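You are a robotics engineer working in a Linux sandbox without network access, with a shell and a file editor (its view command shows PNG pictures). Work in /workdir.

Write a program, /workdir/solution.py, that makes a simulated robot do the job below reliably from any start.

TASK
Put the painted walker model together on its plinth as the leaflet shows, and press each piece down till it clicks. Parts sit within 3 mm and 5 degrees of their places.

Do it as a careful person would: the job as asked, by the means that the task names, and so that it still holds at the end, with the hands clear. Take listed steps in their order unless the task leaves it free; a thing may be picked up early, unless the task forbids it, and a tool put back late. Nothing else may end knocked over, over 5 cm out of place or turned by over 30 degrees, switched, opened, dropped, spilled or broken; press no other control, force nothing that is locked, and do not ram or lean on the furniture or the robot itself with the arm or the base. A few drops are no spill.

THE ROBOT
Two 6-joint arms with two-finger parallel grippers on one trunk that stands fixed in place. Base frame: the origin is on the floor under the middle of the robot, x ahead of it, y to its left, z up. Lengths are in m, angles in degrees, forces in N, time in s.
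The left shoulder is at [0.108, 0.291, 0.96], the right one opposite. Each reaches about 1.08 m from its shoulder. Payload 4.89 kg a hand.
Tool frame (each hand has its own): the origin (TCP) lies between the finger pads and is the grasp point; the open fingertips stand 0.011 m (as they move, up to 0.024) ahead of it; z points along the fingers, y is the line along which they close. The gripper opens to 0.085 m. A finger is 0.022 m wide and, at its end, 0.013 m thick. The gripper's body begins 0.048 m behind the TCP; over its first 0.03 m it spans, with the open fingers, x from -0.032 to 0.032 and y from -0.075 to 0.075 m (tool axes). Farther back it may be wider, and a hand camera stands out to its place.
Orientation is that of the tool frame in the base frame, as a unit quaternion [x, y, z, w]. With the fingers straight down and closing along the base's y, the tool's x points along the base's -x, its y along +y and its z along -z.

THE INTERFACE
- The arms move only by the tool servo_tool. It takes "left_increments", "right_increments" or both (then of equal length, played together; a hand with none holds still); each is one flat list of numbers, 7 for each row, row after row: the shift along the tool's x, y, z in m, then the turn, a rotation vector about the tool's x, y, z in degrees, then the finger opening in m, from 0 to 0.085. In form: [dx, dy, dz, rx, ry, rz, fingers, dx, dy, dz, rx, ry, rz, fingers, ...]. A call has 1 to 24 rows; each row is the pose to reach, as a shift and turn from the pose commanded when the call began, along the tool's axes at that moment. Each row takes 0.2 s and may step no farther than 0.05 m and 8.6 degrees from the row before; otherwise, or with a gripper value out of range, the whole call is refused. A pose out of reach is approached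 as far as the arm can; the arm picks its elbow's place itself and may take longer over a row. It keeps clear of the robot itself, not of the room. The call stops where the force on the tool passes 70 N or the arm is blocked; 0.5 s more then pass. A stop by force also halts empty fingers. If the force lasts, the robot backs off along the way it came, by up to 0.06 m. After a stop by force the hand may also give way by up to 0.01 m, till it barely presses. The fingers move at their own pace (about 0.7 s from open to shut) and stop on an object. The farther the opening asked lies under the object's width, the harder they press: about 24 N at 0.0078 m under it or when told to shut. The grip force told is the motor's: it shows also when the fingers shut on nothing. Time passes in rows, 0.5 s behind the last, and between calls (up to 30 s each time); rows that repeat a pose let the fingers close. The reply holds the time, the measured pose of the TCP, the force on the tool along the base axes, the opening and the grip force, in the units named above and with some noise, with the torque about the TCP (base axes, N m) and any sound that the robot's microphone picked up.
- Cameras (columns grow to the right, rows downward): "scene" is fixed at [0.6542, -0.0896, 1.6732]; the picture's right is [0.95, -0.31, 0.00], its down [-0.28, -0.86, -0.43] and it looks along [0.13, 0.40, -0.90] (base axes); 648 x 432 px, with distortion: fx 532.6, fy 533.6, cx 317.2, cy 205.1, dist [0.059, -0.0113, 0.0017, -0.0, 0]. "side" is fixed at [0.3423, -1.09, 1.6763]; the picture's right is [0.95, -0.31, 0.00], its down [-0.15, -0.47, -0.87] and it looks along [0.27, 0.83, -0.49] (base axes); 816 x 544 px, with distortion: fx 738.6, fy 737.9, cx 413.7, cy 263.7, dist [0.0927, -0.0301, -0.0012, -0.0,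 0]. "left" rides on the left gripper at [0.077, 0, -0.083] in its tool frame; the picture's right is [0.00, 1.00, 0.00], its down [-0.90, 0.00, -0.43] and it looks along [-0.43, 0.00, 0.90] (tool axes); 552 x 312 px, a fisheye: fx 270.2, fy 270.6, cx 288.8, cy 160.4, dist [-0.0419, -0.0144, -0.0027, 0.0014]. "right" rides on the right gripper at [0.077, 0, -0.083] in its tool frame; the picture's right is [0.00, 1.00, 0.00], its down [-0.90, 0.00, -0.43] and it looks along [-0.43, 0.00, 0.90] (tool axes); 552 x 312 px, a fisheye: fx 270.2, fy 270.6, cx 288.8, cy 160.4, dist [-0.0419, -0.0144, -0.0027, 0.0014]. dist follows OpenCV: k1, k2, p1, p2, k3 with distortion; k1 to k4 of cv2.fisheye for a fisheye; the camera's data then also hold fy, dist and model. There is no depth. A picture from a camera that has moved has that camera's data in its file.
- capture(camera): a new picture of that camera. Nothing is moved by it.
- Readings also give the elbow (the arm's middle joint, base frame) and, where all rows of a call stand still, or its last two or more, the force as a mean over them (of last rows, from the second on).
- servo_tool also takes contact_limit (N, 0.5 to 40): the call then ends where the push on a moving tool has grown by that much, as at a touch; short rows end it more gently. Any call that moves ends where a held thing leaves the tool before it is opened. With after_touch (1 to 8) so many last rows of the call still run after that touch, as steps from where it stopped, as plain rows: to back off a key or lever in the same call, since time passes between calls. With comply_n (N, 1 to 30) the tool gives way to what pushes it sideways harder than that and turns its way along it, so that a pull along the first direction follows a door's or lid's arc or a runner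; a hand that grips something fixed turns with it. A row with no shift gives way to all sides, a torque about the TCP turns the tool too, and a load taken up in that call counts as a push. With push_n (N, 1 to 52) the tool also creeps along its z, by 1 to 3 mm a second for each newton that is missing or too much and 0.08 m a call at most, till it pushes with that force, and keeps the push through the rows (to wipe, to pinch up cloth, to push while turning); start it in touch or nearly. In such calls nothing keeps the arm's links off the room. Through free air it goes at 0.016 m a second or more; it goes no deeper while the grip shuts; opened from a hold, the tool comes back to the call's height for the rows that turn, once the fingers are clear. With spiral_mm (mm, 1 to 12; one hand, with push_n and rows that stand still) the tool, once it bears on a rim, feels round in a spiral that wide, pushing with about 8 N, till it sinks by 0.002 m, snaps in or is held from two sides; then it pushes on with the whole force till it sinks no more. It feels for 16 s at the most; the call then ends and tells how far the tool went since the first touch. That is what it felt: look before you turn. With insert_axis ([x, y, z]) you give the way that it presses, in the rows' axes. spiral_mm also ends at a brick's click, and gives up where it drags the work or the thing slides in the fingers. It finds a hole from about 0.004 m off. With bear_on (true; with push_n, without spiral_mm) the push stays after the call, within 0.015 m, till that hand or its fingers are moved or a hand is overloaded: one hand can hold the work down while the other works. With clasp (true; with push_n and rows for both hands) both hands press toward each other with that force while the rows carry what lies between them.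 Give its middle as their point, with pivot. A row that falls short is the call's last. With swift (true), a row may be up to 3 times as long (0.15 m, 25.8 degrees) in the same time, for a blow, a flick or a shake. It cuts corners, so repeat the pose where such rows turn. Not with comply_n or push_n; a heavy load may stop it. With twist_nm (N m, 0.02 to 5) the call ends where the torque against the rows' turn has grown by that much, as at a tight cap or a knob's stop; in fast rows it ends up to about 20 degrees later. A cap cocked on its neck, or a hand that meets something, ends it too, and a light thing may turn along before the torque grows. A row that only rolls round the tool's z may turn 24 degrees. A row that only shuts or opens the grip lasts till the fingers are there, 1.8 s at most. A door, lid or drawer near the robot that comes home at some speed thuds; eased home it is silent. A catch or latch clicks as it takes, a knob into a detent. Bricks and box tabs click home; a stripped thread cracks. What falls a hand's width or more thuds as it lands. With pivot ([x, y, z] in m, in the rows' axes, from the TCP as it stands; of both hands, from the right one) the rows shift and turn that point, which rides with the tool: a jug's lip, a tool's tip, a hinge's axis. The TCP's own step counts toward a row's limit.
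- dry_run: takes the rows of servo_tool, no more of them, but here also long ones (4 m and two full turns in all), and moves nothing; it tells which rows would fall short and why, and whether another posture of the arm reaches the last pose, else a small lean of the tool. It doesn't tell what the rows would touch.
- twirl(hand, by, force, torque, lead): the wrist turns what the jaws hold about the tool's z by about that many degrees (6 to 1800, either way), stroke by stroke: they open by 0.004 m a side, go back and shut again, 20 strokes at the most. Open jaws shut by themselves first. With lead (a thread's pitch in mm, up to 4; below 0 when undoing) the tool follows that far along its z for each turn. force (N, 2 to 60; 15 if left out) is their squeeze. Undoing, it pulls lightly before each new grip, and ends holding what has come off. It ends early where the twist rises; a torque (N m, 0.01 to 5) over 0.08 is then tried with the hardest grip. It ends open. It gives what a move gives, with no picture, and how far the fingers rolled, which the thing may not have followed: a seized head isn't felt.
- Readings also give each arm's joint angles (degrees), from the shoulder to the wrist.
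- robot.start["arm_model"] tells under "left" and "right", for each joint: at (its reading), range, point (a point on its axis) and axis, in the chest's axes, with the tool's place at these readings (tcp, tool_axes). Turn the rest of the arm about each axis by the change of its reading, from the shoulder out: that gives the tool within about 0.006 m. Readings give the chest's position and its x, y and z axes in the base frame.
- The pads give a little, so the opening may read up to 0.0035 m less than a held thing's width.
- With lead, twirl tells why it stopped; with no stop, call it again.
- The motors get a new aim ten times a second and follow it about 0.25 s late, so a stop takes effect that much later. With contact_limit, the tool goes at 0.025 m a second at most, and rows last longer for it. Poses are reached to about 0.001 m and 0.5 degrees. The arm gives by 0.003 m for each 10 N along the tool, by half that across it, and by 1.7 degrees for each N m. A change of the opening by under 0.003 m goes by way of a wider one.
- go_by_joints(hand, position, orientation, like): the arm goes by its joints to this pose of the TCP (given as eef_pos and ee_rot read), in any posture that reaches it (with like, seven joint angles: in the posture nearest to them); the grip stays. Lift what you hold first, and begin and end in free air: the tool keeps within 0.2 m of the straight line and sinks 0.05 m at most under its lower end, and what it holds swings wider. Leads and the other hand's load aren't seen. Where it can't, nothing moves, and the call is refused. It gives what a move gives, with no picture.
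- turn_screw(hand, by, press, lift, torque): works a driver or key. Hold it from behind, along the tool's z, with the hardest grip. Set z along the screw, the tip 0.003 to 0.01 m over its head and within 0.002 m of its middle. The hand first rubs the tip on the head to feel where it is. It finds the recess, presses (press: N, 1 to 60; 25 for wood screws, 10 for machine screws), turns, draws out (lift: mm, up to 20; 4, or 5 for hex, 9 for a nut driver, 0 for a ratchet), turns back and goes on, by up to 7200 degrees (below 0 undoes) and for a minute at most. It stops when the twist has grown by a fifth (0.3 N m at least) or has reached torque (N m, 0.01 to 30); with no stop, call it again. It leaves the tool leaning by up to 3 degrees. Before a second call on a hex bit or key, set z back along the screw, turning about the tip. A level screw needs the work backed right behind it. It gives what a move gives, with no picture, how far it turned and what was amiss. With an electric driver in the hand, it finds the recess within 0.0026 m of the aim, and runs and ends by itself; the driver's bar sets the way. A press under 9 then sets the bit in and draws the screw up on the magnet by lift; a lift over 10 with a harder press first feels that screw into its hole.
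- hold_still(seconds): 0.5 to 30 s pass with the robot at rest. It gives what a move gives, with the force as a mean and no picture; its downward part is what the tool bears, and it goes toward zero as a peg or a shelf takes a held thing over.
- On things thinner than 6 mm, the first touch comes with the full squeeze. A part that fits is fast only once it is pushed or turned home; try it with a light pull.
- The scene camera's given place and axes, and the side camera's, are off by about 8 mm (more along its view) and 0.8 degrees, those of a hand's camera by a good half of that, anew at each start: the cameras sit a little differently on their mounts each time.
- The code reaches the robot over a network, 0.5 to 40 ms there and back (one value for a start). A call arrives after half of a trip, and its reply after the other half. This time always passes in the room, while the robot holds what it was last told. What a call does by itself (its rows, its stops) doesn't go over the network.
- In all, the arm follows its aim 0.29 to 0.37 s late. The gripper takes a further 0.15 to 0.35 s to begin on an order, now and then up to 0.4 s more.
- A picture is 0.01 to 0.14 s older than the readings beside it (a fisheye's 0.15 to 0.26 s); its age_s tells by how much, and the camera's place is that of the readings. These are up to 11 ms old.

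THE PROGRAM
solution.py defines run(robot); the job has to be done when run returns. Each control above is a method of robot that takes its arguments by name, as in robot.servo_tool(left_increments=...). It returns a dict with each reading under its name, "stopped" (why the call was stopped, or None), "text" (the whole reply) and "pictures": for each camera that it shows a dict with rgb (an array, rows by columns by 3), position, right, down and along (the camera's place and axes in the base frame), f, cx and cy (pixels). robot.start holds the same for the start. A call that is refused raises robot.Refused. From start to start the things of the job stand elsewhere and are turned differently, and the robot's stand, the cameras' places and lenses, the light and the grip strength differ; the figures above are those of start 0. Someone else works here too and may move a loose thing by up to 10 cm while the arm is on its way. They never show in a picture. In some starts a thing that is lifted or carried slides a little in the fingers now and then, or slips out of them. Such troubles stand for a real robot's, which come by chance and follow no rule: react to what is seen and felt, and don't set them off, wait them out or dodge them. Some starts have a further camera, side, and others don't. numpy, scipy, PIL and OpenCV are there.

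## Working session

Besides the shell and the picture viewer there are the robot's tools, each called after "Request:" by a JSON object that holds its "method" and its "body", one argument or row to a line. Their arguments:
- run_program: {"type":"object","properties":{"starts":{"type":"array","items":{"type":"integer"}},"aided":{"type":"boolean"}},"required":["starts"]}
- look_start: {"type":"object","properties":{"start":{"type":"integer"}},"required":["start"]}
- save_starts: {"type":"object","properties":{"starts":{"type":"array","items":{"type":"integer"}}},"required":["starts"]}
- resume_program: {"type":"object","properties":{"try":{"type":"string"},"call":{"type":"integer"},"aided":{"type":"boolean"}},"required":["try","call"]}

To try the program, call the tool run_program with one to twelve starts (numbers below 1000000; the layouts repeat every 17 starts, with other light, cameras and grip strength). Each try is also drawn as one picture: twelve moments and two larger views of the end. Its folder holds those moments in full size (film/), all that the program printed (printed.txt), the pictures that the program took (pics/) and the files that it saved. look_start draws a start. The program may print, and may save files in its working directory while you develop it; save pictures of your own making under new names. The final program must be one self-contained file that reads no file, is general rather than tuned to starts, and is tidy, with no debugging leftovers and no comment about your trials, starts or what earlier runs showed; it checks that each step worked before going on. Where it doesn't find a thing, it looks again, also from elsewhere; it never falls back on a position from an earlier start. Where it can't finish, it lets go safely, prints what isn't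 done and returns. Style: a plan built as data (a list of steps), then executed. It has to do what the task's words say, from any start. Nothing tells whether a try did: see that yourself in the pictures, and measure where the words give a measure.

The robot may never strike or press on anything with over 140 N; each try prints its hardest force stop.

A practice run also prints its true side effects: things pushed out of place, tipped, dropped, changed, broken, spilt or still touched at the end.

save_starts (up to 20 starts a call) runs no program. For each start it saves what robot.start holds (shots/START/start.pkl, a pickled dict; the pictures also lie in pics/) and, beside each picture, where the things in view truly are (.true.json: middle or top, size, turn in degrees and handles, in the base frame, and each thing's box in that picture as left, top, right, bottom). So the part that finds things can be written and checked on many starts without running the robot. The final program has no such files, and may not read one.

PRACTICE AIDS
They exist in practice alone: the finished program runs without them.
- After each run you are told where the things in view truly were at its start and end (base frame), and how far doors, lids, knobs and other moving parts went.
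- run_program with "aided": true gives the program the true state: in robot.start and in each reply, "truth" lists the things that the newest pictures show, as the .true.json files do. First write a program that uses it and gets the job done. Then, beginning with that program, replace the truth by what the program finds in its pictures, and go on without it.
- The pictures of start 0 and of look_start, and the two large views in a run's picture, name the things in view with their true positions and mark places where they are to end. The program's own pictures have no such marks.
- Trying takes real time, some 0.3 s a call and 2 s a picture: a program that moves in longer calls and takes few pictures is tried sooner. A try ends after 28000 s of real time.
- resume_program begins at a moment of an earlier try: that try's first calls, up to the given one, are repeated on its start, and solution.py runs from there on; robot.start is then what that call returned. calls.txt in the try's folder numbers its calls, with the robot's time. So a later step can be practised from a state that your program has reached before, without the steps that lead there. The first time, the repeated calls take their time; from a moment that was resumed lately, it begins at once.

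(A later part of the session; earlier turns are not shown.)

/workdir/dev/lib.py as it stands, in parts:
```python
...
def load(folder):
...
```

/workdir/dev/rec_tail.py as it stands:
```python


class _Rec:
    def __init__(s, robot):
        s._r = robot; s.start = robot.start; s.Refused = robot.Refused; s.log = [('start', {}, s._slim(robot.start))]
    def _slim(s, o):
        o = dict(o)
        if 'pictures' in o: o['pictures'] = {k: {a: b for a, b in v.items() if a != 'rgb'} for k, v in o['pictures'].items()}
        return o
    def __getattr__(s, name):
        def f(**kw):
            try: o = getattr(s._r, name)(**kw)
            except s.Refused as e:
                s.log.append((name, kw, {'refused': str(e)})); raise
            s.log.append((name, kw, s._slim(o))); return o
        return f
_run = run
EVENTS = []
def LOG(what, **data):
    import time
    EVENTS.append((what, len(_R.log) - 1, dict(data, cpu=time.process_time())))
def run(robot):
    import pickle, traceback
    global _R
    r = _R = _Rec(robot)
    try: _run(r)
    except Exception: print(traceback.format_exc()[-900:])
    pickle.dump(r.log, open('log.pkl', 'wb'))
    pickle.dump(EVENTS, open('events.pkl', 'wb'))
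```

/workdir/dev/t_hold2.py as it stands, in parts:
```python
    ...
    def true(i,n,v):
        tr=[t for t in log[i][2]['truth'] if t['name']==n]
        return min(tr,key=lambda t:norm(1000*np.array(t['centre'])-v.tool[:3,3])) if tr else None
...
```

```bash
cd /workdir/src; cat 80_room.py 70_arm.py
```

```text
# --------------------------------------------------------------------------------------
# Taking hold
# --------------------------------------------------------------------------------------

LEANS = (0, 12, -12, 24, -24, 35, -35, 43, -43, 50, -50, 56, -56)


@dataclass
class Grasp:
    """A way to move a piece: the tool's pose and opening to take it, and those to leave it,
    on the table or, if it `fits`, on the model."""
    cost: float
    arm: Arm
    width: float
    take: np.ndarray
    opening: float
    leave: np.ndarray = None
    release: float = None
    fits: bool = False

    def carried(self, T):
        """Where a part is left that was taken at T."""
        return self.leave @ inv(self.take) @ T


def stands(T):
    return angle(T[:3, 2], Z) < 10


def lowest(shape, T):
    return apply(T, shape.corners)[:, 2].min()


def handholds(kind, T, leans=LEANS):
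    """Ways to hold a part that stands at T: the tool's poses that come to the same, the width
    between the pads, and a cost."""
    for grip, flip, lean in itertools.product(kind.grips, (0, 180) if kind.period else (0,), leans):
        for bite in (5 + min(abs(lean) / 7, 6), 4)[:1 + (abs(lean) > 40)]:
            tilt = np.radians(abs(lean))
            pads = pose((grip.x, grip.y, grip.low + bite * np.cos(tilt) + 11 * np.sin(tilt)))
            axes = turn((grip.bearing - 90 + flip) * Z) @ turn(lean * Y) @ DOWN
            hold = backed(pads @ axes, fingertip(grip.width) - bite)
            cost = abs(lean) / 12 + 2 * kind.grips.index(grip) + 2 * (bite == 4)
            yield [T @ twin @ hold for twin in kind.twins], grip.width, cost


def compass(step):
    return [turn(yaw * Z)[:3, 0] for yaw in range(0, 360, step)]


def hinges(kind, T):
    """The level lines across a fallen part, about which it has toppled."""
    ways = [T[:3, :3] @ way for way in compass(90 if kind.period else 15)]
    flattest = min(abs(way[2]) for way in ways)
    return [way for way in ways if abs(way[2]) < flattest + 0.1]


def pinches(kind, T, ways, slack):
    """The same as `handholds` for a part at any pose, closing along any of these ways. The pads
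    meet it opposite each other, to within `slack`."""
    cloud, centroid = apply(T, kind.shape.cloud), apply(T, kind.shape.centroid)
    floor = lowest(kind.shape, T) + 1.5
    for way, lean, along in itertools.product(ways, LEANS, (-12, -6, 0, 8, 16)):
        x = unit(np.cross(way, -Z))
        tips = pose(centroid + along * T[:3, 2], np.c_[x, way, np.cross(x, way)]) @ turn(lean * Y) @ pose(8 * Z)
        tips = raised(tips, max(floor - apply(tips, lattice((-11, 11), (-30, 30), [0]))[..., 2].min(), 0))
        local = apply(inv(tips), cloud)
        beside = np.maximum(np.abs(local[:, 0]) - 11, local[:, 2])
        surely, maybe = local[beside < -2], local[beside < 2]
        if len(surely) < 12 or local[:, 2].min() < -55:
            continue
        low, high = surely[:, 1].min(), surely[:, 1].max()
        left, right = surely[surely[:, 1] < low + 1.5], surely[surely[:, 1] > high - 1.5]
        askew = cKDTree(left[:, ::2]).query(right[:, ::2])[0].min()
        vague = np.ptp(maybe[:, 1]) - (high - low)
        if max(askew, vague + 1) < slack and high - low < 82:
            tool = tips @ pose((0, (low + high) / 2, -fingertip(high - low)))
            lever = norm(apply(inv(tips), centroid)[::2] + (0, 8))
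            yield [tool], high - low, abs(lean) / 24 + vague + max(askew - 4, 0) + lever / 5


def righting(shape, hold, width, tumbles):
    """How to set a held part on the table at the origin, as upright as the hand allows, or else
    on its side: the tool's pose, and a cost for the tilt and the fall that are left. The hand
    leans farther for a part that has been let go aslant before."""
    centred = pose(-shape.middle * (1, 1, 0))
    tool, hand = centred @ inv(hold), whole_hand(int(width))
    clear = np.where(hand.corners[:, 2] < -30, 7, 1.1)
    options = []
    for most in np.array((40, 48, 56, 64)) + 20 * (tumbles % 3):
        tilt = max(angle(tool[:3, 2], -Z) - most, 0)
        tilt = max(tilt, 90) if tilt > 60 else tilt
        back = turn(tilt * unit(np.cross(tool[:3, 2], -Z)))
        part = lowest(shape, back @ centred)
        fall = max(part - (apply(back @ tool, hand.corners)[:, 2] - clear).min(), 0)
        cost = tilt / 2 + 1.5 * fall + (angle((back @ tool)[:3, 2], -Z) / 40) ** 2
        options.append((raised(back @ tool, fall - part), cost))
    return min(options, key=lambda option: option[1])


# --------------------------------------------------------------------------------------
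# What is known of the room, and how to move in it
# --------------------------------------------------------------------------------------

@dataclass(eq=False)
class Piece:
    """A part of the kit. Its pose is None unless it is known to lie loose; `near` is where
    to look for it first; `tumbles` tells how often it was let go aslant."""
    kind: Kind
    place: np.ndarray
    pose: np.ndarray = None
    rating: float = 0
    near: np.ndarray = None
    fitted: bool = False
    tumbles: int = 0

    def lose(self, near):
        self.pose, self.near, self.fitted = None, near, False


def within_easy_reach(arm, piece):
    holds = handholds(piece.kind, piece.pose, LEANS[:3]) if stands(piece.pose) else ()
    return any(arm.reaches(T) for poses, _, _ in holds for T in poses)


@cache
def model_of(pieces):
    solids = [moved(piece.place, solid) for piece in pieces for solid in piece.kind.shape.solids]
    return Shape(PLINTH.shape.solids + solids)


def much_alike(T, U):
    """Whether two poses of the tool put the fingers in much the same place."""
    between = inv(T) @ U
    return norm(between[:3, 3]) < 15 and angle(between[:3, 2], Z) < 15 and abs(between[1, 1]) > 0.87


class Room:
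    """Where things are. `clutter` holds points on things that are not of the kit, and `setbacks`
    the poses of the tool at which a part could not be taken or fitted."""

    def __init__(self):
        self.pieces = [Piece(kind, pose(place)) for kind, place in LEAFLET]
        self.plinth = self.leaflet = self.table = None
        self.clutter, self.setbacks = np.zeros((0, 3)), []

    @property
    def level(self):
        return self.plinth[2, 3]

    @property
    def model(self):
        """The shape of the plinth with all that is fitted on it."""
        return model_of(tuple(piece for piece in self.pieces if piece.fitted))

    def seat(self, piece):
        return self.plinth @ piece.place

    def loose(self, but=None):
        return [(piece.kind.shape, piece.pose) for piece in self.pieces if piece.pose is not None and piece is not but]

    def things(self, but=None):
        """The (shape, pose) of all that is in a known place."""
        fitted = [(piece.kind.shape, self.seat(piece)) for piece in self.pieces if piece.fitted and piece is not but]
        return [(PLINTH.shape, self.plinth), *fitted, *self.loose(but)]

    def points(self, but=None):
        return np.concatenate([apply(T, shape.cloud) for shape, T in self.things(but)])

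    def obstacles(self):
        return np.r_[self.points(), self.clutter[::3]]

    def set_clutter(self, points):
        self.clutter = points[cKDTree(self.points()[:, :2]).query(points[:, :2])[0] > 9]

    @staticmethod
    def gaps(shape, T, points, far):
        """The distances of those points from a shape that are nearer than `far`."""
        local = apply(inv(T), points)
        local = local[((local > shape.corners.min(0) - far) & (local < shape.corners.max(0) + far)).all(1)]
        gaps = shape.clearance(local)
        return gaps[gaps < far]

    def off_leaflet(self, points):
        """How far these points keep from the leaflet, which leans back from its foot."""
        if self.leaflet is None:
            return np.inf
        _, y, z = apply(inv(self.leaflet), points).T
        return np.maximum(0.52 * z - 0.85 * y, z - 260).min()

    def elbow_room(self, arm, T, points):
        """How far the forearm and the wrist keep from the table, the leaflet and these points."""
        spine = arm.spine(T)
        high = points[points[:, 2] > spine[:, 2].min() - ARM_RADIUS - 60]
        return cdist(spine, high).min(initial=min(spine[:, 2].min() - self.level, self.off_leaflet(spine))) - ARM_RADIUS

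    def is_clear(self, arm, T, points, margin, height):
        """Whether the arm, the hand and its load keep a margin from all, and a height over the table."""
        bodies = [(whole_hand(int(np.clip(max(arm.opening, arm.width), 0, 85))), T)]
        bodies += [(arm.load.shape, T @ arm.load.hold)] if arm.load else []
        corners = np.concatenate([apply(U, shape.corners) for shape, U in bodies])
        return (corners[:, 2].min() > self.level + height
                and min(self.off_leaflet(corners), self.elbow_room(arm, T, points)) > margin
                and not any(len(self.gaps(shape, U, points, margin)) for shape, U in bodies))

    def strain(self, arm, T, opening, points, withdrawn):
        """How awkward it is to have the tool at a pose with this opening, and `withdrawn` from
        there; inf if it can't be."""
        hand = whole_hand(int(opening))
        if not arm.reaches(T) or apply(T, hand.corners[hand.corners[:, 2] < -30])[:, 2].min() < self.level + 6:
            return np.inf
        gap = min(self.gaps(hand, withdrawn(T, by), points, 7).min(initial=7) for by in (0, 22, 45))
        space = min(min(self.elbow_room(arm, U, points), self.off_leaflet(apply(U, hand.corners)) - 4)
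                    for U in (T, withdrawn(T, 65)))
        if gap < 0.5 or space < 0:
            return np.inf
        reach, roll = arm.posture(T)
        clutter = len(self.gaps(hand, T, self.clutter, 3))
        return ((7 - gap) ** 2 / 8 + max(4 - space / 4, 0) + max(1 - reach / 20, 0) + abs(roll) / 200
                + min(np.sqrt(clutter) / 2, 6) + 5 * sum(much_alike(T, U) for U in self.setbacks))

    def easiest(self, arm, poses, width, margins, points):
        """Of some poses of the tool, and margins beside the part: the least strain, its pose and opening."""
        best = np.inf, None, None
        for T in sorted(poses, key=lambda T: abs(arm.posture(T)[1])):
            shut = self.strain(arm, T, width, points, raised) if abs(arm.posture(T)[1]) / 200 < best[0] else np.inf
            for rank, margin in enumerate(margins):
                if rank + shut < best[0]:
                    opening = min(width + 2 * margin, 85)
                    strain = rank + max(shut, self.strain(arm, T, opening, points, backed))
                    best = min(best, (strain, T, opening), key=lambda option: option[0])
        return best

    def takes(self, arm, piece, holds):
        """Those holds on a piece that the arm can come to."""
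        points = self.points(but=piece)
        for poses, width, cost in holds:
            near = points[(norm(points - poses[0][:3, 3], axis=1) < 330) | (points[:, 2] > self.level + 70)]
            strain, take, opening = self.easiest(arm, poses, width, (9, 5, 2.5), near)
            if strain < np.inf:
                yield Grasp(cost + strain + 3 * (opening < width + 6), arm, width, take, opening)

    def fitting(self, arm, piece, T):
        """The best way to take a piece from T straight to its seat, if there is one."""
        points, grasps = self.points(but=piece), []
        for grasp in self.takes(arm, piece, handholds(piece.kind, T, LEANS[:3])) if stands(T) else ():
            poses = [self.seat(piece) @ twin @ inv(T) @ grasp.take for twin in piece.kind.twins]
            strain, grasp.leave, grasp.release = self.easiest(arm, poses, grasp.width, (5, 2.5), points)
            grasp.cost += strain + angle(grasp.take[:3, 2], -Z) / 3
            grasp.fits = True
            grasps += [grasp] * (grasp.leave is not None)
        return min(grasps, key=lambda grasp: grasp.cost, default=None)

    def free_spots(self, fitter, piece, near):
        """Places well inside the table where a piece can wait within the fitting arm's reach."""
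        spots = apply(self.plinth, lattice(np.arange(-400, 400, 15), np.arange(-100, 400, 15), [0]).reshape(-1, 3))
        inside = -(spots[:, :2] @ self.table[:, :2].T + self.table[:, 2]).max(1)
        crowd = cKDTree(np.r_[self.points(but=piece), self.clutter][:, :2])
        shape = piece.kind.shape
        space = crowd.query(spots[:, :2])[0] - norm((shape.corners - shape.middle)[:, :2], axis=1).max()
        reach = np.array([fitter.posture(fitter.facing(spot + 40 * Z))[0] for spot in spots])
        appeal = np.minimum(space, 40) + np.minimum(inside, 50) / 2 + np.minimum(reach, 50) / 5
        appeal -= norm(spots - near, axis=1) / 40
        appeal[(space < 8) | (inside < 0) | (reach < 20)] = -np.inf
        for _ in range(6):
            if appeal.max() > -np.inf:
                spot = spots[appeal.argmax()]
                appeal[norm(spots - spot, axis=1) < 40] = -np.inf
                yield spot

    def shifting(self, arms, piece, away=(0, 0, 0)):
        """The best way to stand a piece on a free spot about so far away."""
        kind, T, options = piece.kind, piece.pose, []
        holds = list(handholds(kind, T) if stands(T) else pinches(kind, T, hinges(kind, T), 4))
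        for arm in arms:
            for grasp in self.takes(arm, piece, holds):
                tool, cost = righting(kind.shape, inv(grasp.take) @ T, grasp.width, piece.tumbles)
                grasp.cost += cost + 6 * arms.index(arm)
                options.append((grasp, tool))
        return self.placing(arms[0], piece, options, T[:3, 3] + away)

    def freeing(self, arms, piece):
        """The best way to lift a piece out of a tight place by any hold, and lay it down as it lay."""
        kind, T = piece.kind, piece.pose
        holds = list(pinches(kind, T, compass(15), 9))
        foot = np.r_[apply(T, kind.shape.middle)[:2], lowest(kind.shape, T)]
        options = [(grasp, pose(-foot) @ grasp.take) for arm in arms for grasp in self.takes(arm, piece, holds)]
        return self.placing(arms[0], piece, options, foot)

    def placing(self, fitter, piece, options, near):
        """Of some grasps, each with the tool's pose to leave the piece at the origin: the best
        that brings it to a free spot. If it then stands, it can be fitted from there."""
        T, points = piece.pose, self.points(but=piece)
        options = sorted(options, key=lambda option: option[0].cost)[:10]
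        for (grasp, tool), spot in itertools.product(options, self.free_spots(fitter, piece, near)):
            poses = [pose(spot) @ turn(yaw * Z) @ tool for yaw in range(0, 360, 30)]
            _, grasp.leave, grasp.release = self.easiest(grasp.arm, poses, grasp.width, (8, 4), points)
            if grasp.leave is not None:
                left = grasp.carried(T)
                if not stands(left) or self.fitting(fitter, piece, left):
                    return grasp
        return None

    def clearing(self, arms, other, piece):
        """The best way to move another piece off, if it lies close by this one."""
        def gap(T):
            return cdist(apply(piece.pose, piece.kind.shape.cloud[::4]), apply(T, other.kind.shape.cloud[::4])).min()

        grasp = gap(other.pose) < 35 and self.shifting(arms, other, 150 * unit((other.pose - piece.pose)[:3, 3]))
        return grasp if grasp and gap(grasp.carried(other.pose)) > gap(other.pose) + 10 else None

    def route(self, arm, goal, margin):
        """The corners of a way to the goal: up, across and down, no higher than it need be."""
        points = self.obstacles()
        for height in min(arm.tool[2, 3], goal[2, 3]) + np.arange(0, 260, 15):
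            first, last = (arm.within_reach(raised(T, max(height - T[2, 3], 0))) for T in (arm.tool, goal))
            way = first, last, *arm.line(first, last, 20)
            if all(self.is_clear(arm, T, points, margin, margin + 11) for T in way):
                break
        return first, last


# --------------------------------------------------------------------------------------
# The arms
# --------------------------------------------------------------------------------------

UPPER_ARM, FOREARM, ARM_RADIUS = 425, 392, 66
DOWN = turn(180 * Y)
LENS_SLANT = 25.5
LENS = pose((77, 0, -83)) @ turn(-LENS_SLANT * Y)


def raised(T, by):
    return pose(by * Z) @ T


def backed(T, by):
    return T @ pose(-by * Z)


class Slipped(Exception):
    """The part has left the fingers."""


@dataclass
class Load:
    """What a hand holds: its shape, its width between the pads, and its pose in the tool's
    frame, as it was taken and as it is now."""
    shape: Shape
    width: float
    taken: np.ndarray
    hold: np.ndarray


class Arm:
    """One arm with its gripper and camera, and its latest readings."""

    def __init__(self, robot, side):
        self.robot, self.side = robot, side
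        self.sign = 1 if side == "left" else -1
        self.shoulder = 1000 * np.asarray(robot.start["chest position"]) + (60, 420 * self.sign, 0)
        self.sounds = ""
        self.note(robot.start)
        self.opening, self.load = 85, None
        self.lens = inv(self.tool) @ camera_pose(robot.start["pictures"][side])
        self.mount, self.balance = None, 1

    def note(self, reply):
        rotation = Rotation.from_quat(reply[f"{self.side}_ee_rot"]).as_matrix()
        self.tool = pose(1000 * np.asarray(reply[f"{self.side}_eef_pos"]), rotation)
        self.width = 1000 * reply[f"{self.side}_grip_width"]
        self.force = np.asarray(reply[f"{self.side}_contact_force"])
        self.sounds += "".join(line for line in reply["text"].splitlines() if line.startswith("heard"))

    def wrist(self, T):
        """For a pose of the tool: the three corners of the wrist from the forearm's end on, as
        seen from the shoulder."""
        last = backed(T, 242)[:3, 3] - self.shoulder
        swing = np.arctan2(last[1], last[0]) + self.sign * np.arcsin(min(134 / norm(last[:2]), 1))
        hinge = np.array([-np.sin(swing), np.cos(swing), 0])
        middle = last - 100 * unit(np.cross(T[:3, 2], hinge))
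        return middle + 134 * self.sign * hinge, middle, last

    def posture(self, T):
        """For a pose of the tool: how much reach is to spare, and the angle of the last joint."""
        first, middle, last = self.wrist(T)
        return UPPER_ARM + FOREARM - norm(first), bearing(((middle - last) @ T[:3, 0], (last - middle) @ T[:3, 1]))

    def spine(self, T):
        """For a pose of the tool: points along the middle of the forearm and the wrist."""
        first, middle, last = self.wrist(T)
        span, way = norm(first), unit(first)
        along = min((UPPER_ARM ** 2 - FOREARM ** 2 + span ** 2) / (2 * span), UPPER_ARM)
        elbow = along * way + np.sqrt(UPPER_ARM ** 2 - along ** 2) * unit(Z - way[2] * way)
        links = np.linspace(elbow, first, 12), np.linspace(first, middle, 5), np.linspace(middle, last, 4)
        return self.shoulder + np.concatenate(links)

    def reaches(self, T, spare=2):
        reach, roll = self.posture(T)
        return reach >= spare and abs(roll) < 168

    def within_reach(self, T):
        """The same pose, drawn toward the shoulder if it lies too far out."""
        short = max(2 - self.posture(T)[0], 0)
        return pose(1.1 * short * unit((self.shoulder - T[:3, 3]) * (1, 1, 0))) @ T

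    def facing(self, point, heading=0, lean=0):
        """The tool at a point with its fingers down, leaning away from the shoulder, then turned."""
        return pose(point) @ turn((bearing(point - self.shoulder) + heading) * Z) @ turn(-lean * Y) @ DOWN

    def line(self, start, goal, pace=44):
        """Poses from start to goal that begin and end slowly and keep the last joint in its range."""
        roll = self.posture(goal)[1] - self.posture(start)[1]
        swing = untwist(inv(start) @ goal @ turn(-roll * Z))[3:]
        shift = goal[:3, 3] - start[:3, 3]
        count = int(np.ceil(max(norm(shift) / pace, norm(swing + roll * Z) / 7.8, 0.1)))
        speeds = np.r_[0.5, np.ones(count - 1), 0.4, 0.1] if pace > 10 and count > 1 else np.ones(count)
        return [self.within_reach(pose(shift * s) @ start @ turn(swing * s) @ turn(roll * s * Z))
                for s in np.cumsum(speeds) / speeds.sum()]

    def move(self, *goals, pace=44, rest=0, **options):
        """Go through these poses, `pace` mm a row, and rest some rows. Tells why it stopped, if it did."""
        corners = [self.tool, *goals]
        poses = [T for start, goal in zip(corners, goals) for T in self.line(start, goal, pace)]
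        poses += [corners[-1]] * rest
        origin = self.tool
        for first in range(0, len(poses), 22):
            batch = poses[first:first + 22]
            rows = [np.r_[untwist(inv(origin) @ T), self.opening] / (1000, 1000, 1000, 1, 1, 1, 1000) for T in batch]
            reply = self.robot.servo_tool(**{f"{self.side}_increments": np.ravel(rows).tolist()}, **options)
            self.note(reply)
            if self.load and (self.width < self.load.width - 6 or "left the tool" in (reply["stopped"] or "")):
                self.load = None
                raise Slipped
            if reply["stopped"]:
                return reply["stopped"]
            origin = batch[-1]
        return None

    def settle(self, goal, slack):
        """Correct the tool's place till it reads within `slack` of the goal."""
        for _ in range(3):
            if norm(self.tool[:2, 3] - goal[:2, 3]) < slack and abs(self.tool[2, 3] - goal[2, 3]) < 0.8:
                break
            self.move(goal, rest=1)

    def set_fingers(self, opening):
        self.opening = min(opening, 85)
        self.move(rest=5)

    def look(self):
        picture = self.robot.capture(camera=self.side)["pictures"][self.side]
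        tool = pose(self.tool[:3, 3], (camera_pose(picture) @ inv(self.lens))[:3, :3])
        view = View(picture, tool @ self.lens, (gripper(int(np.clip(self.width, 0, 85))), tool), self.balance)
        if self.mount is not None:
            view.remount(self.mount)
        return view

    def vantages(self, point, distance, heading, slant):
        """Poses from which the camera sees a point, those most like the wish first."""
        options = sorted(itertools.product(range(-150, 151, 25), range(-25, 66, 10)),
                         key=lambda option: abs(option[0] - heading) + 3 * abs(option[1] - slant))
        for h, s in options:
            T = self.facing(point, h, s - LENS_SLANT) @ turn(-LENS_SLANT * Y) @ pose(-distance * Z) @ inv(LENS)
            if self.reaches(T, 15):
                yield T
```

```bash
cd /workdir; ls shots | tr '\n' ' '; ls shots/0 shots/0/pics; python3 - <<'E'
import json
d=json.load(open('/workdir/shots/15/pics/000_scene.true.json'))
print(json.dumps(d)[:1500])
E
cat dev/lib.py | head -80; cat dev/build.py; cat runs/021_start1001/calls.txt | cut -c1-150 | head -50
```

```text
0 1 10 11 12 13 14 15 16 2 3 4 5 6 7 8 9 shots/0:
pics
start.pkl

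shots/0/pics:
000_left.json
000_left.png
000_left.true.json
000_right.json
000_right.png
000_right.true.json
000_scene.json
000_scene.png
000_scene.true.json
000_side.json
000_side.png
000_side.true.json
{"time_s": 0.0, "things": [{"name": "walker plinth", "centre": [0.695, 0.226, 0.763], "size": [0.15, 0.12, 0.047], "yaw": -106.0, "tilt": 0, "foot_top_z": [0.74, 0.787], "box": [302, 216, 376, 298]}, {"name": "red leg", "centre": [0.908, 0.199, 0.772], "size": [0.024, 0.035, 0.065], "yaw": -97.0, "tilt": 0, "foot_top_z": [0.74, 0.805], "box": [410, 201, 431, 219]}, {"name": "yellow leg", "centre": [0.82, 0.301, 0.772], "size": [0.024, 0.035, 0.065], "yaw": -81.0, "tilt": 0, "foot_top_z": [0.74, 0.805], "box": [353, 187, 372, 208]}, {"name": "hip block", "centre": [0.832, 0.38, 0.752], "size": [0.06, 0.022, 0.025], "yaw": -171.0, "tilt": 0, "foot_top_z": [0.74, 0.765], "box": [335, 156, 359, 180]}, {"name": "green torso", "centre": [0.964, 0.092, 0.762], "size": [0.082, 0.079, 0.045], "yaw": -87.0, "tilt": 0, "foot_top_z": [0.74, 0.785], "box": [453, 217, 488, 250]}, {"name": "cream cockpit", "centre": [0.651, 0.543, 0.756], "size": [0.025, 0.025, 0.032], "yaw": -71.0, "tilt": 0, "foot_top_z": [0.74, 0.772], "box": [236, 149, 251, 164]}, {"name": "black engine", "centre": [0.822, 0.026, 0.756], "size": [0.042, 0.021, 0.033], "yaw": 14.0, "tilt": 0, "foot_top_z": [0.74, 0.773], "box": [430, 285, 452, 306]}, {"name": "copper exhaust pipe", "centre": [0.867, 0.106, 0.759], "size": [0.014, 0.014, 0.038], "yaw": 98.0, "tilt": 0, "foot_top_z": [0.74, 0.778], "box": [429, 249, 440, 258]}, {"name": "copper exhaust pipe", "centre": [0.835, 0.238, 0.759], "size": [0.014, 0.014, 0.038], 
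import glob, pickle, os, sys, time, json
_src = ''.join(open(f).read() for f in sorted(glob.glob('/workdir/src/[0-9]*.py')))
import re
open('/tmp/built.py', 'w').write(_src.replace('#@ globals', 'globals').replace('#@ self.raw', 'self.raw'))
sys.path.insert(0, '/tmp')
from built import *
np.set_printoptions(precision=2, suppress=True, linewidth=200)
def load(folder):
    log = pickle.load(open(folder + '/log.pkl', 'rb'))
    files = sorted(glob.glob(folder + '/pics/*.png'), key=lambda f: int(os.path.basename(f).split('_')[0]))
    rest = [f for f in files if not os.path.basename(f).startswith('000_')]
    for name, kw, o in log:
        for cam, p in o.get('pictures', {}).items():
            f = f'{folder}/pics/000_{cam}.png' if name == 'start' else rest.pop(0)
            assert cam in f, (cam, f)
            p['file'] = f
    return log
def pic(p):
    if 'rgb' not in p: p['rgb'] = np.ascontiguousarray(cv2.imread(p['file'])[..., ::-1])
    return p
def tool_of(o, side): return pose(1000 * np.array(o[side + '_eef_pos']), Rotation.from_quat(o[side + '_ee_rot']).as_matrix())
def survey(st):
    log = load(f'/workdir/runs/{"008" if st < 12 else "009"}_start{st}')
    V = []; last = None
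    for name, kw, o in log:
        if name == 'capture':
            cam = kw['camera']; p = pic(o['pictures'][cam])
            if cam == 'scene': V.append(View(p)); continue
            M = inv(tool_of(log[0][2], cam)) @ camera_pose(log[0][2]['pictures'][cam])
            tool = pose(tool_of(last, cam)[:3, 3], (camera_pose(p) @ inv(M))[:3, :3])
            V.append(View(p, tool @ M, (gripper(85), tool)))
        else: last = o
    return log[0][2], V[0], V[1:]
NAMES = {'walker plinth': (plinth(), 0), 'red leg': (leg('red'), 3), 'yellow leg': (leg('yellow'), 3), 'hip block': (hip(), 0), 'green torso': (torso(), .3),
  'cream cockpit': (cockpit(), -.6), 'black engine': (engine(), 0), 'copper exhaust pipe': (pipe(), 0), 'drill arm': (arm(-1), 21.6), 'claw arm': (arm(1), 21.3),
  'red shoulder dome': (dome('red'), 0), 'yellow shoulder dome': (dome('yellow'), 0), 'white signal pod': (pod(), 0), 'radar dish': (dish(), 0)}
SH = {k: Shape(v[0]) for k, v in NAMES.items()}
def true_things(truth):
    return [(t['name'], pose(1000 * np.array(t['centre']) * [1, 1, 0] + 740 * Z) @ turn(t['yaw'] * Z) @ pose(NAMES[t['name']][1] * Y)) for t in truth if t['name'] in NAMES]
def draw(v, things, k=2, mask=False, col=(255, 0, 255)):
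    im = cv2.resize(v.rgb[..., ::-1], None, fx=k, fy=k, interpolation=cv2.INTER_CUBIC)
    if mask:
        m = cv2.resize(v.free, None, fx=k, fy=k, interpolation=cv2.INTER_NEAREST) == 0
        im[m] = im[m] * 0.7 + (60, 30, 0)
    for s, T in things:
        P = edges_in(v, s, T, [t for t in things if t[1] is not T])[0]
        for u in (v.project(P) + .5) * k - .5 if len(P) else []: cv2.circle(im, tuple((u * 8).round().astype(int)), 6, col, -1, cv2.LINE_AA, 3)
    return im
def sheet(ims, w, f='/workdir/v/a.png'):
    ims = list(ims)
    while len(ims) % w: ims.append(np.zeros_like(ims[0]))
    cv2.imwrite(f, np.vstack([np.hstack(ims[i:i + w]) for i in range(0, len(ims), w)]))
def views_of(folder):
    """{log index: View} for the hand pictures of a job run, with its calibration"""
    log = load(folder); E = pickle.load(open(folder + '/events.pkl', 'rb')); V = {}; last = log[0][2]
    cal = {d['side']: d for w, i, d in E if w == 'calibrated'}
    for i, (name, kw, o) in enumerate(log):
        if name == 'capture' and kw['camera'] in ('left', 'right'):
            cam = kw['camera']; V[i] = (o['pictures'][cam], cam, last)
        elif name != 'capture' and 'text' in o: last = o
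    def get(i):
        p, cam, last = V[max(k for k in V if k <= i)]; pic(p)
        M = inv(tool_of(log[0][2], cam)) @ camera_pose(log[0][2]['pictures'][cam])
        tool = pose(tool_of(last, cam)[:3, 3], (camera_pose(p) @ inv(M))[:3, :3])
        v = View(p, tool @ M, (gripper(int(np.clip(1000 * last[cam + '_grip_width'], 0, 85))), tool), cal[cam]['balance'] if cam in cal else 1)
        if cam in cal: v.remount(cal[cam]['correction'])
        v.tool = tool
        return v
    return log, E, get
import glob, re, sys
src = ''.join(open(f).read() for f in sorted(glob.glob('/workdir/src/[0-9]*.py')))
if 'final' in sys.argv:
    src = re.sub(r'(?m)^ *#@.*\n', '', src)
else:
    src = re.sub(r'(?m)^( *)#@ ', r'\1', src) + open('/workdir/dev/rec_tail.py').read()
    for extra in sys.argv[1:]: src += open(extra).read()
compile(src, 'solution.py', 'exec')
open('/workdir/solution.py', 'w').write(src)
print(src.count('\n'), 'lines')
1 6.8 s servo_tool
2 10.6 s servo_tool
3 10.6 s capture
4 16.6 s servo_tool
5 16.6 s capture
6 20.8 s servo_tool
7 20.8 s capture
8 24.5 s servo_tool
9 24.5 s capture
10 28.2 s servo_tool
11 28.2 s capture
12 33.4 s servo_tool
13 36.4 s servo_tool
14 36.5 s capture
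15 40.2 s servo_tool
16 40.2 s capture
17 44.1 s servo_tool
18 44.1 s capture
19 49.2 s servo_tool
20 51.1 s servo_tool
21 51.1 s capture
22 54.4 s servo_tool
23 54.4 s capture
24 76.1 s servo_tool
25 76.1 s capture
26 76.1 s capture
27 83.9 s servo_tool
28 83.9 s capture
29 89.2 s servo_tool
30 89.2 s capture
31 93.3 s servo_tool
32 93.3 s capture
33 97.0 s servo_tool
34 97.1 s capture
35 100.8 s servo_tool
36 100.8 s capture
37 106.0 s servo_tool
38 109.1 s servo_tool
39 109.1 s capture
40 112.8 s servo_tool
41 112.9 s capture
42 116.8 s servo_tool
43 116.8 s capture
44 122.0 s servo_tool
45 123.8 s servo_tool
46 123.9 s capture
47 127.2 s servo_tool
48 127.2 s capture
49 147.2 s servo_tool
50 147.2 s capture
```

```bash
cd /workdir/src; cat 10_math.py 35_kit.py 40_hand.py; cat ../dev/rec_tail.py ../dev/ev.py ../dev/odd.py ../dev/replay.py ../dev/state.py
```

```text
"""Put the walker model together on its plinth.

The parts are known by their shapes and paints. One hand's camera is trued on the plinth, and
then finds them on the table. Each is taken in the leaflet's order, aimed by that camera, pressed
down till it clicks, and looked at. A part that has moved, slipped or fallen is looked for again.
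The plan, a list of steps, stands at the end of this file.
"""

import contextlib
import itertools
from collections import Counter
from dataclasses import dataclass
from functools import cache, cached_property

import cv2
import numpy as np
from scipy.optimize import least_squares
from scipy.spatial import ConvexHull, cKDTree
from scipy.spatial.distance import cdist
from scipy.spatial.transform import Rotation

X, Y, Z = np.eye(3)
inv = np.linalg.inv
norm = np.linalg.norm


# --------------------------------------------------------------------------------------
# Poses: 4 x 4 matrices, lengths in mm, angles in degrees
# --------------------------------------------------------------------------------------

def unit(v):
    return v / (norm(v, axis=-1, keepdims=True) + 1e-12)


def pose(position=(0, 0, 0), rotation=np.eye(3)):
    T = np.eye(4)
    T[:3, :3], T[:3, 3] = rotation, position
    return T


def turn(rotvec):
    return pose(rotation=cv2.Rodrigues(np.radians(np.asarray(rotvec, float)))[0])


def twist(six):
    """The pose given by a shift and a rotation vector."""
    return pose(six[:3]) @ turn(six[3:6])


def untwist(T):
    return np.r_[T[:3, 3], Rotation.from_matrix(T[:3, :3]).as_rotvec(degrees=True)]


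def apply(T, points):
    return np.asarray(points) @ T[:3, :3].T + T[:3, 3]


def bearing(v):
    return np.degrees(np.arctan2(v[1], v[0]))


def angle(a, b):
    return np.degrees(np.arccos(np.clip(unit(a) @ unit(b), -1, 1)))


def lattice(*axes):
    return np.stack(np.meshgrid(*axes, indexing="ij"), -1).astype(float)


@dataclass(frozen=True)
class Grip:
    """Where the pads go on a standing part: about the upright through (x, y), down to the
    height `low`, closing along `bearing` (0 for x, 90 for y) till they are `width` apart."""
    bearing: float
    width: float
    low: float
    x: float = 0
    y: float = 0


@dataclass(frozen=True, eq=False)
class Rest:
    """One way in which a shape can lie on a table at z = 0."""
    pose: np.ndarray


UPRIGHT = Rest(np.eye(4))


@dataclass(frozen=True, eq=False)
class Kind:
    """A sort of part. It looks the same again after a turn by `period`; 0 if it is round."""
    name: str
    shape: Shape
    period: float
    grips: tuple = ()

    @cached_property
    def twins(self):
        return [turn(yaw * Z) for yaw in np.arange(0, 360, self.period or 15)]

    @cached_property
    def falls(self):
        """The ways in which the part can lie when it has fallen over: on those faces of its
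        hull that bring its weight lower than any face near them does."""
        faces = ConvexHull(self.shape.corners).equations
        downs, heights = faces[:, :3], -faces @ np.r_[self.shape.centroid, 1]
        taken, rests = [-Z], []
        for i in np.argsort(heights):
            deepest = heights[i] < heights[downs @ downs[i] > 0.94].min() + 0.01
            steady = (faces @ np.r_[self.shape.centroid + heights[i] * downs[i], 1]).max() < 0.01
            alike = (angle(apply(twin, downs[i]), down) <= 20 for twin in self.twins for down in taken)
            if deepest and steady and not any(alike):
                taken.append(downs[i])
                down = downs[i] if self.period else np.array([norm(downs[i, :2]), 0, downs[i, 2]])
                T = turn(angle(down, -Z) * unit(np.cross(down + 1e-9 * X, -Z)))
                lying = apply(T, self.shape.corners)
                rests.append(Rest(pose(-np.r_[apply(T, self.shape.middle)[:2], lying[:, 2].min()]) @ T))
        return rests


LEG_GRIPS = Grip(0, 18, 27), Grip(90, 20, 20, y=-3)
ARM_GRIPS = Grip(90, 19.8, 36), Grip(0, 34.4, 40)
DOME_GRIPS = Grip(90, 27.5, 1.2),

PLINTH = Kind("plinth", Shape(plinth()), 360)
RED_LEG = Kind("red leg", Shape(leg("red")), 360, LEG_GRIPS)
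YELLOW_LEG = Kind("yellow leg", Shape(leg("yellow")), 360, LEG_GRIPS)
HIP = Kind("hip block", Shape(hip()), 180, (Grip(90, 22, 2), Grip(0, 60, 2)))
TORSO = Kind("torso", Shape(torso()), 360, (Grip(90, 33.9, 15), Grip(0, 45, 30)))
ENGINE = Kind("engine", Shape(engine()), 180, (Grip(0, 42, 5, y=3), Grip(90, 21, 3)))
COCKPIT = Kind("cockpit", Shape(cockpit()), 360, (Grip(0, 25, 4, y=-2), Grip(90, 25, 3)))
PIPE = Kind("exhaust pipe", Shape(pipe()), 0, (Grip(90, 13.6, 12),))
DRILL_ARM = Kind("drill arm", Shape(arm(-1)), 360, ARM_GRIPS)
CLAW_ARM = Kind("claw arm", Shape(arm(1)), 360, ARM_GRIPS)
RED_DOME = Kind("red dome", Shape(dome("red")), 0, DOME_GRIPS)
YELLOW_DOME = Kind("yellow dome", Shape(dome("yellow")), 0, DOME_GRIPS)
POD = Kind("signal pod", Shape(pod()), 180, (Grip(0, 33.9, 4), Grip(90, 22, 2)))
DISH = Kind("radar dish", Shape(dish()), 0, (Grip(90, 27.8, 6),))

# The leaflet: each part in its turn, with its place on the plinth.
LEAFLET = [
    (RED_LEG, (-20, 0, 22.2)), (YELLOW_LEG, (20, 0, 22.2)),
    (HIP, (0, 0, 80.4)),
    (TORSO, (0, 0, 98.5)),
    (ENGINE, (0, 29, 104.5)), (COCKPIT, (0, -30, 104.5)),
    (PIPE, (-12, 29, 130.3)), (PIPE, (12, 29, 130.3)),
    (DRILL_ARM, (-43.5, 0, 80.5)), (CLAW_ARM, (43.5, 0, 80.5)),
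    (RED_DOME, (-44, 0, 132.5)), (YELLOW_DOME, (44, 0, 132.5)),
    (POD, (0, 0, 136.6)), (DISH, (0, 0, 152.6)),
]


# --------------------------------------------------------------------------------------
# The gripper, in its tool frame
# --------------------------------------------------------------------------------------

def fingertip(opening):
    """How far the fingertips stand ahead of the TCP; they swing forward as they close."""
    return np.sqrt(57.15 ** 2 - (opening / 2 - 5.5) ** 2) - 32.9


@cache
def gripper(opening):
    inner, tip = opening / 2, fingertip(opening)
    link = prism("", -19.5, 19.5, (-88, 6), (-88, 19), (tip - 41, inner + 14), (tip - 41, inner - 1))
    finger = [box("", -11, 11, inner, inner + 7.5, tip - 37.5, tip),
              box("", -11, 11, inner + 7.5, inner + 13.5, tip - 40, tip - 6),
              box("", -14, 14, inner + 5, inner + 31, tip - 58, tip - 41),
              box("", -14, 14, 54, 78, -98, -36),
              ("", link[1][..., ::-1])]
    return Shape(finger + [moved(turn(180 * Z), solid) for solid in finger] + [block("", 0, 0, 20, 42, -100, -49)])


@cache
def whole_hand(opening):
    """All that can touch things: the gripper, the sloping backs of its fingers, camera, plug and wrist."""
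    inner, tip = opening / 2, fingertip(opening)
    outline = prism("", -13, 13, (tip - 6, inner + 7), (tip - 6, inner + 13), (tip - 28, inner + 33),
                    (tip - 58, inner + 33), (tip - 58, inner + 7))
    back = "", outline[1][..., ::-1]
    return Shape(gripper(opening).solids + [
        back, moved(turn(180 * Z), back), box("", 30, 100, -22, 22, -122, -83), box("", -56, -30, -22, 22, -127, -85),
        lathe("", 0, 0, (-190, 46), (-98, 46), sides=8), lathe("", 0, 0, (-300, 62), (-180, 62), sides=8)])


class _Rec:
    def __init__(s, robot):
        s._r = robot; s.start = robot.start; s.Refused = robot.Refused; s.log = [('start', {}, s._slim(robot.start))]
    def _slim(s, o):
        o = dict(o)
        if 'pictures' in o: o['pictures'] = {k: {a: b for a, b in v.items() if a != 'rgb'} for k, v in o['pictures'].items()}
        return o
    def __getattr__(s, name):
        def f(**kw):
            try: o = getattr(s._r, name)(**kw)
            except s.Refused as e:
                s.log.append((name, kw, {'refused': str(e)})); raise
            s.log.append((name, kw, s._slim(o))); return o
        return f
_run = run
EVENTS = []
def LOG(what, **data):
    import time
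    EVENTS.append((what, len(_R.log) - 1, dict(data, cpu=time.process_time())))
def run(robot):
    import pickle, traceback
    global _R
    r = _R = _Rec(robot)
    try: _run(r)
    except Exception: print(traceback.format_exc()[-900:])
    pickle.dump(r.log, open('log.pkl', 'wb'))
    pickle.dump(EVENTS, open('events.pkl', 'wb'))
from lib import *
def rel(A,B):
    t=untwist(inv(A)@B);return '['+' '.join('%.1f'%v for v in t[:3])+' |'+' '.join('%.1f'%v for v in t[3:])+']'
def f3(v): return '('+' '.join('%.1f'%x for x in v)+')'
def lines(folder):
    E=pickle.load(open(folder+'/events.pkl','rb'));P=np.eye(4)
    for w,i,d in E:
        if w in('calibrated','model','refound'):P=d['plinth']
        inP=lambda T,U:f3(P[:3,:3].T@(T-U)[:3,3])
        if w=='plinth': s='%.2f rough %s'%(d['rating'],rel(d['pose'],d['rough']))
        elif w=='calibrated': s='%s %s %s %s'%(d['side'],d['correction'],d['plinth'][:3,3],d['balance'])
        elif w=='found': s='%s %.2f at %s tilt %.0f %s'%(d['name'],d['rating'],f3(d['pose'][:3,3]),angle(d['pose'][:3,2],Z),['%.2f@%.0f'%(r,norm((T-d['pose'])[:3,3])) for r,T in d['rivals'][1:]])
        elif w=='pregrasp': s='%s %s r %.2f/%.2f cost %.1f open %.0f lean %.0f %s'%(d['name'],rel(d['was'],d['pose']),d['rating'],d['expected'],d['cost'],d['opening'],angle(d['take'][:3,2],-Z),d['side'])
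        elif w=='neighbour': s='%s %s r %.2f/%.2f'%(d['name'],rel(d['was'],d['pose']),d['rating'],d['expected'])
        elif w=='closed': s='w %.1f/%.1f %s F%s'%(d['width'],d['expected'],rel(d['take'],d['tool']),f3(d['force']))
        elif w=='inhand': s=rel(inv(d['planned']),inv(d['hold']))
        elif w=='hover': s='hold d%s turn%s r %.2f w %.1f'%(f3((d['hold']-d['before'])[:3,3]),f3(untwist(d['hold']@inv(d['before']))[3:]),d['rating'],d['width'])
        elif w in('model','refound'): s='%s r %.2f'%(rel(d['was'],d['plinth']),d['rating'])
        elif w=='above': s='%s nudge %s'%(inP(d['tool'],d['leave']),d['nudge'])
        elif w in('touch','press'): s='%s F%s w%.1f %s'%(inP(d['tool'],d['leave']),f3(P[:3,:3].T@d['force']),d['width'],d['sounds'])
        elif w=='fitted': s='%s %s r %.2f'%(d['name'],rel(d['goal'],d['seen']),d['rating'])
        else: s=' '.join('%s=%s'%(k,f3(v) if getattr(v,'shape',0)==(3,) else f3(v[:3,3]) if getattr(v,'shape',0)==(4,4) else '%.1f'%v if isinstance(v,float) else v) for k,v in d.items() if k!='cpu')
        yield i,w,d,s
def show(folder,only=None,lo=0,hi=1e9):
    for i,w,d,s in lines(folder):
        if (not only or w in only) and lo<=i<=hi: print(i,w,s)
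if __name__=='__main__':
    a=sys.argv;show('/workdir/runs/'+a[1],a[2].split(',') if len(a)>2 and a[2] else None,*map(int,a[3:]))
"""one block per try: only the unusual events"""
from ev import *
for f in sorted(sum((glob.glob('/workdir/runs/'+a+'*') for a in sys.argv[1:]),[])):
    if not os.path.exists(f+'/events.pkl'): print(f,'no events');continue
    L=list(lines(f));n=sum(w=='fitted' for i,w,d,s in L);name='';planned=False
    pr=open(f+'/printed.txt').read().strip()
    print('==',f[14:],'layout',int(f.split('start')[1])%17,'fitted',n,'calls',L[-1][0] if L else 0,'min model r %.2f'%min([d['rating'] for i,w,d,s in L if w=='model']+[1]),'min seat r %.2f'%min([d['rating'] for i,w,d,s in L if w=='fitted']+[1]),pr[-300:])
    for i,w,d,s in L:
        if w=='plan': name=d['name'];planned=True
        odd=(w in('bump','slipped','missed','refound','press','blocked') or w=='tour' and min(d['ratings'])<.6 or w=='plinth' and d['rating']<.6 or w=='plan' and d['tilt']>1 or w=='found' and (planned or d['rating']<.4)
          or w=='neighbour' and (d['rating']<.7*d['expected'] or norm((d['pose']-d['was'])[:3,3])>2.5) or w=='hover' and (norm((d['hold']-d['before'])[:3,3])>1.8) or w=='touch' and 'snap' not in d['sounds']
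          or w=='pregrasp' and (d['rating']<.65*d['expected'] or norm((d['pose']-d['was'])[:3,3])>2.5) or w=='model' and (d['rating']<.33 or norm((d['was']-d['plinth'])[:3,3])>2.5)
          or w=='fitted' and (d['rating']<.3 or norm((d['goal']-d['seen'])[:3,3])>2) or w=='calibrated' and planned or w=='closed' and abs(d['width']-d['expected'])>2.5)
        if odd: print('  ',i,w,'' if name in s else name,s[:150])
"""a Job with a run's knowledge, for offline searches on its pictures"""
from state import *
import built
def job_at(folder,upto):
    room,arms,cur=state(folder,upto);log,E,get=views_of('/workdir/runs/'+folder)
    job=Job.__new__(Job);job.room,job.arms=room,arms
    caps=[i for i,(n,kw,o) in enumerate(log) if n=='capture' and kw['camera'] in('left','right')]
    cal=[i for w,i,d in E if w=='calibrated'][0];plan=[i for w,i,d in E if w=='plan'][0]
    job.first_views=[get(i) for i in caps if i<=cal][-9:]
    r0=state(folder,plan-0.5)[0] if 0 else None
    first=Room();first.plinth=room.plinth
    for w,i,d in E:
        if w=='plan':break
        if w=='found':
            p=next(p for p in first.pieces if p.kind.name==d['name'] and p.pose is None);p.pose=d['pose']
            room.pieces[first.pieces.index(p)].rating=d['rating']
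    job.first_places=cKDTree(first.points());job.kinds_seen={p.kind for p in first.pieces}
    def identify(pieces,sightings,views):
        job.last=sorted(sightings,key=lambda s:-s.rating);return share_out(sightings,pieces)[0]
    job.identify=identify
    return job,cur,(lambda a,b:[get(i) for i in caps if a<=i<=b])
def show(job,n=5):
    shown=[]
    for s in job.last:
        if len(shown)<n and all(norm(s.middle-o.middle)>20 or (o is job.last[0] and len(shown)<2) for o in shown):
            shown.append(s);print('   %.2f'%s.rating,np.round(getattr(s,'raw',0),2),s.middle.round(),'tilt %.0f'%angle(s.pose[:3,2],Z))
"""a Room and Arms rebuilt from a run's events (no pictures needed)"""
from lib import *
class Fake:
    def __init__(s,start): s.start=start
def state(folder,upto=1e9):
    log=pickle.load(open('/workdir/runs/'+folder+'/log.pkl','rb'));E=pickle.load(open('/workdir/runs/'+folder+'/events.pkl','rb'))
    room=Room();arms=[Arm(Fake(log[0][2]),s) for s in('left','right')];first=True;planned=False;cur=None
    for w,i,d in E:
        if i>upto:break
        if w=='calibrated' and first: first=False;arms.sort(key=lambda a:a.side!=d['side'])
        if w in('calibrated','model','refound') and d.get('rating',1)>.3: room.plinth=d['plinth']
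        if w=='leaflet': room.leaflet=room.plinth@d['foot']
        if w=='found' and not planned: next(p for p in room.pieces if p.kind.name==d['name'] and p.pose is None).pose=d['pose']
        elif w=='found': cur.pose=d['pose']
        if w=='plan':
            if not planned: room.table=ConvexHull(room.points()[:,:2]).equations
            planned=True;c=[p for p in room.pieces if p.kind.name==d['name'] and not p.fitted]
            cur=min(c,key=lambda p:1e6 if p.pose is None else norm((p.pose-d['at'])[:3,3]));last=d
        if w=='setdown': cur.pose=last['to']
        if w=='fitted': cur.fitted=True;cur.pose=None
    return room,arms,cur
```

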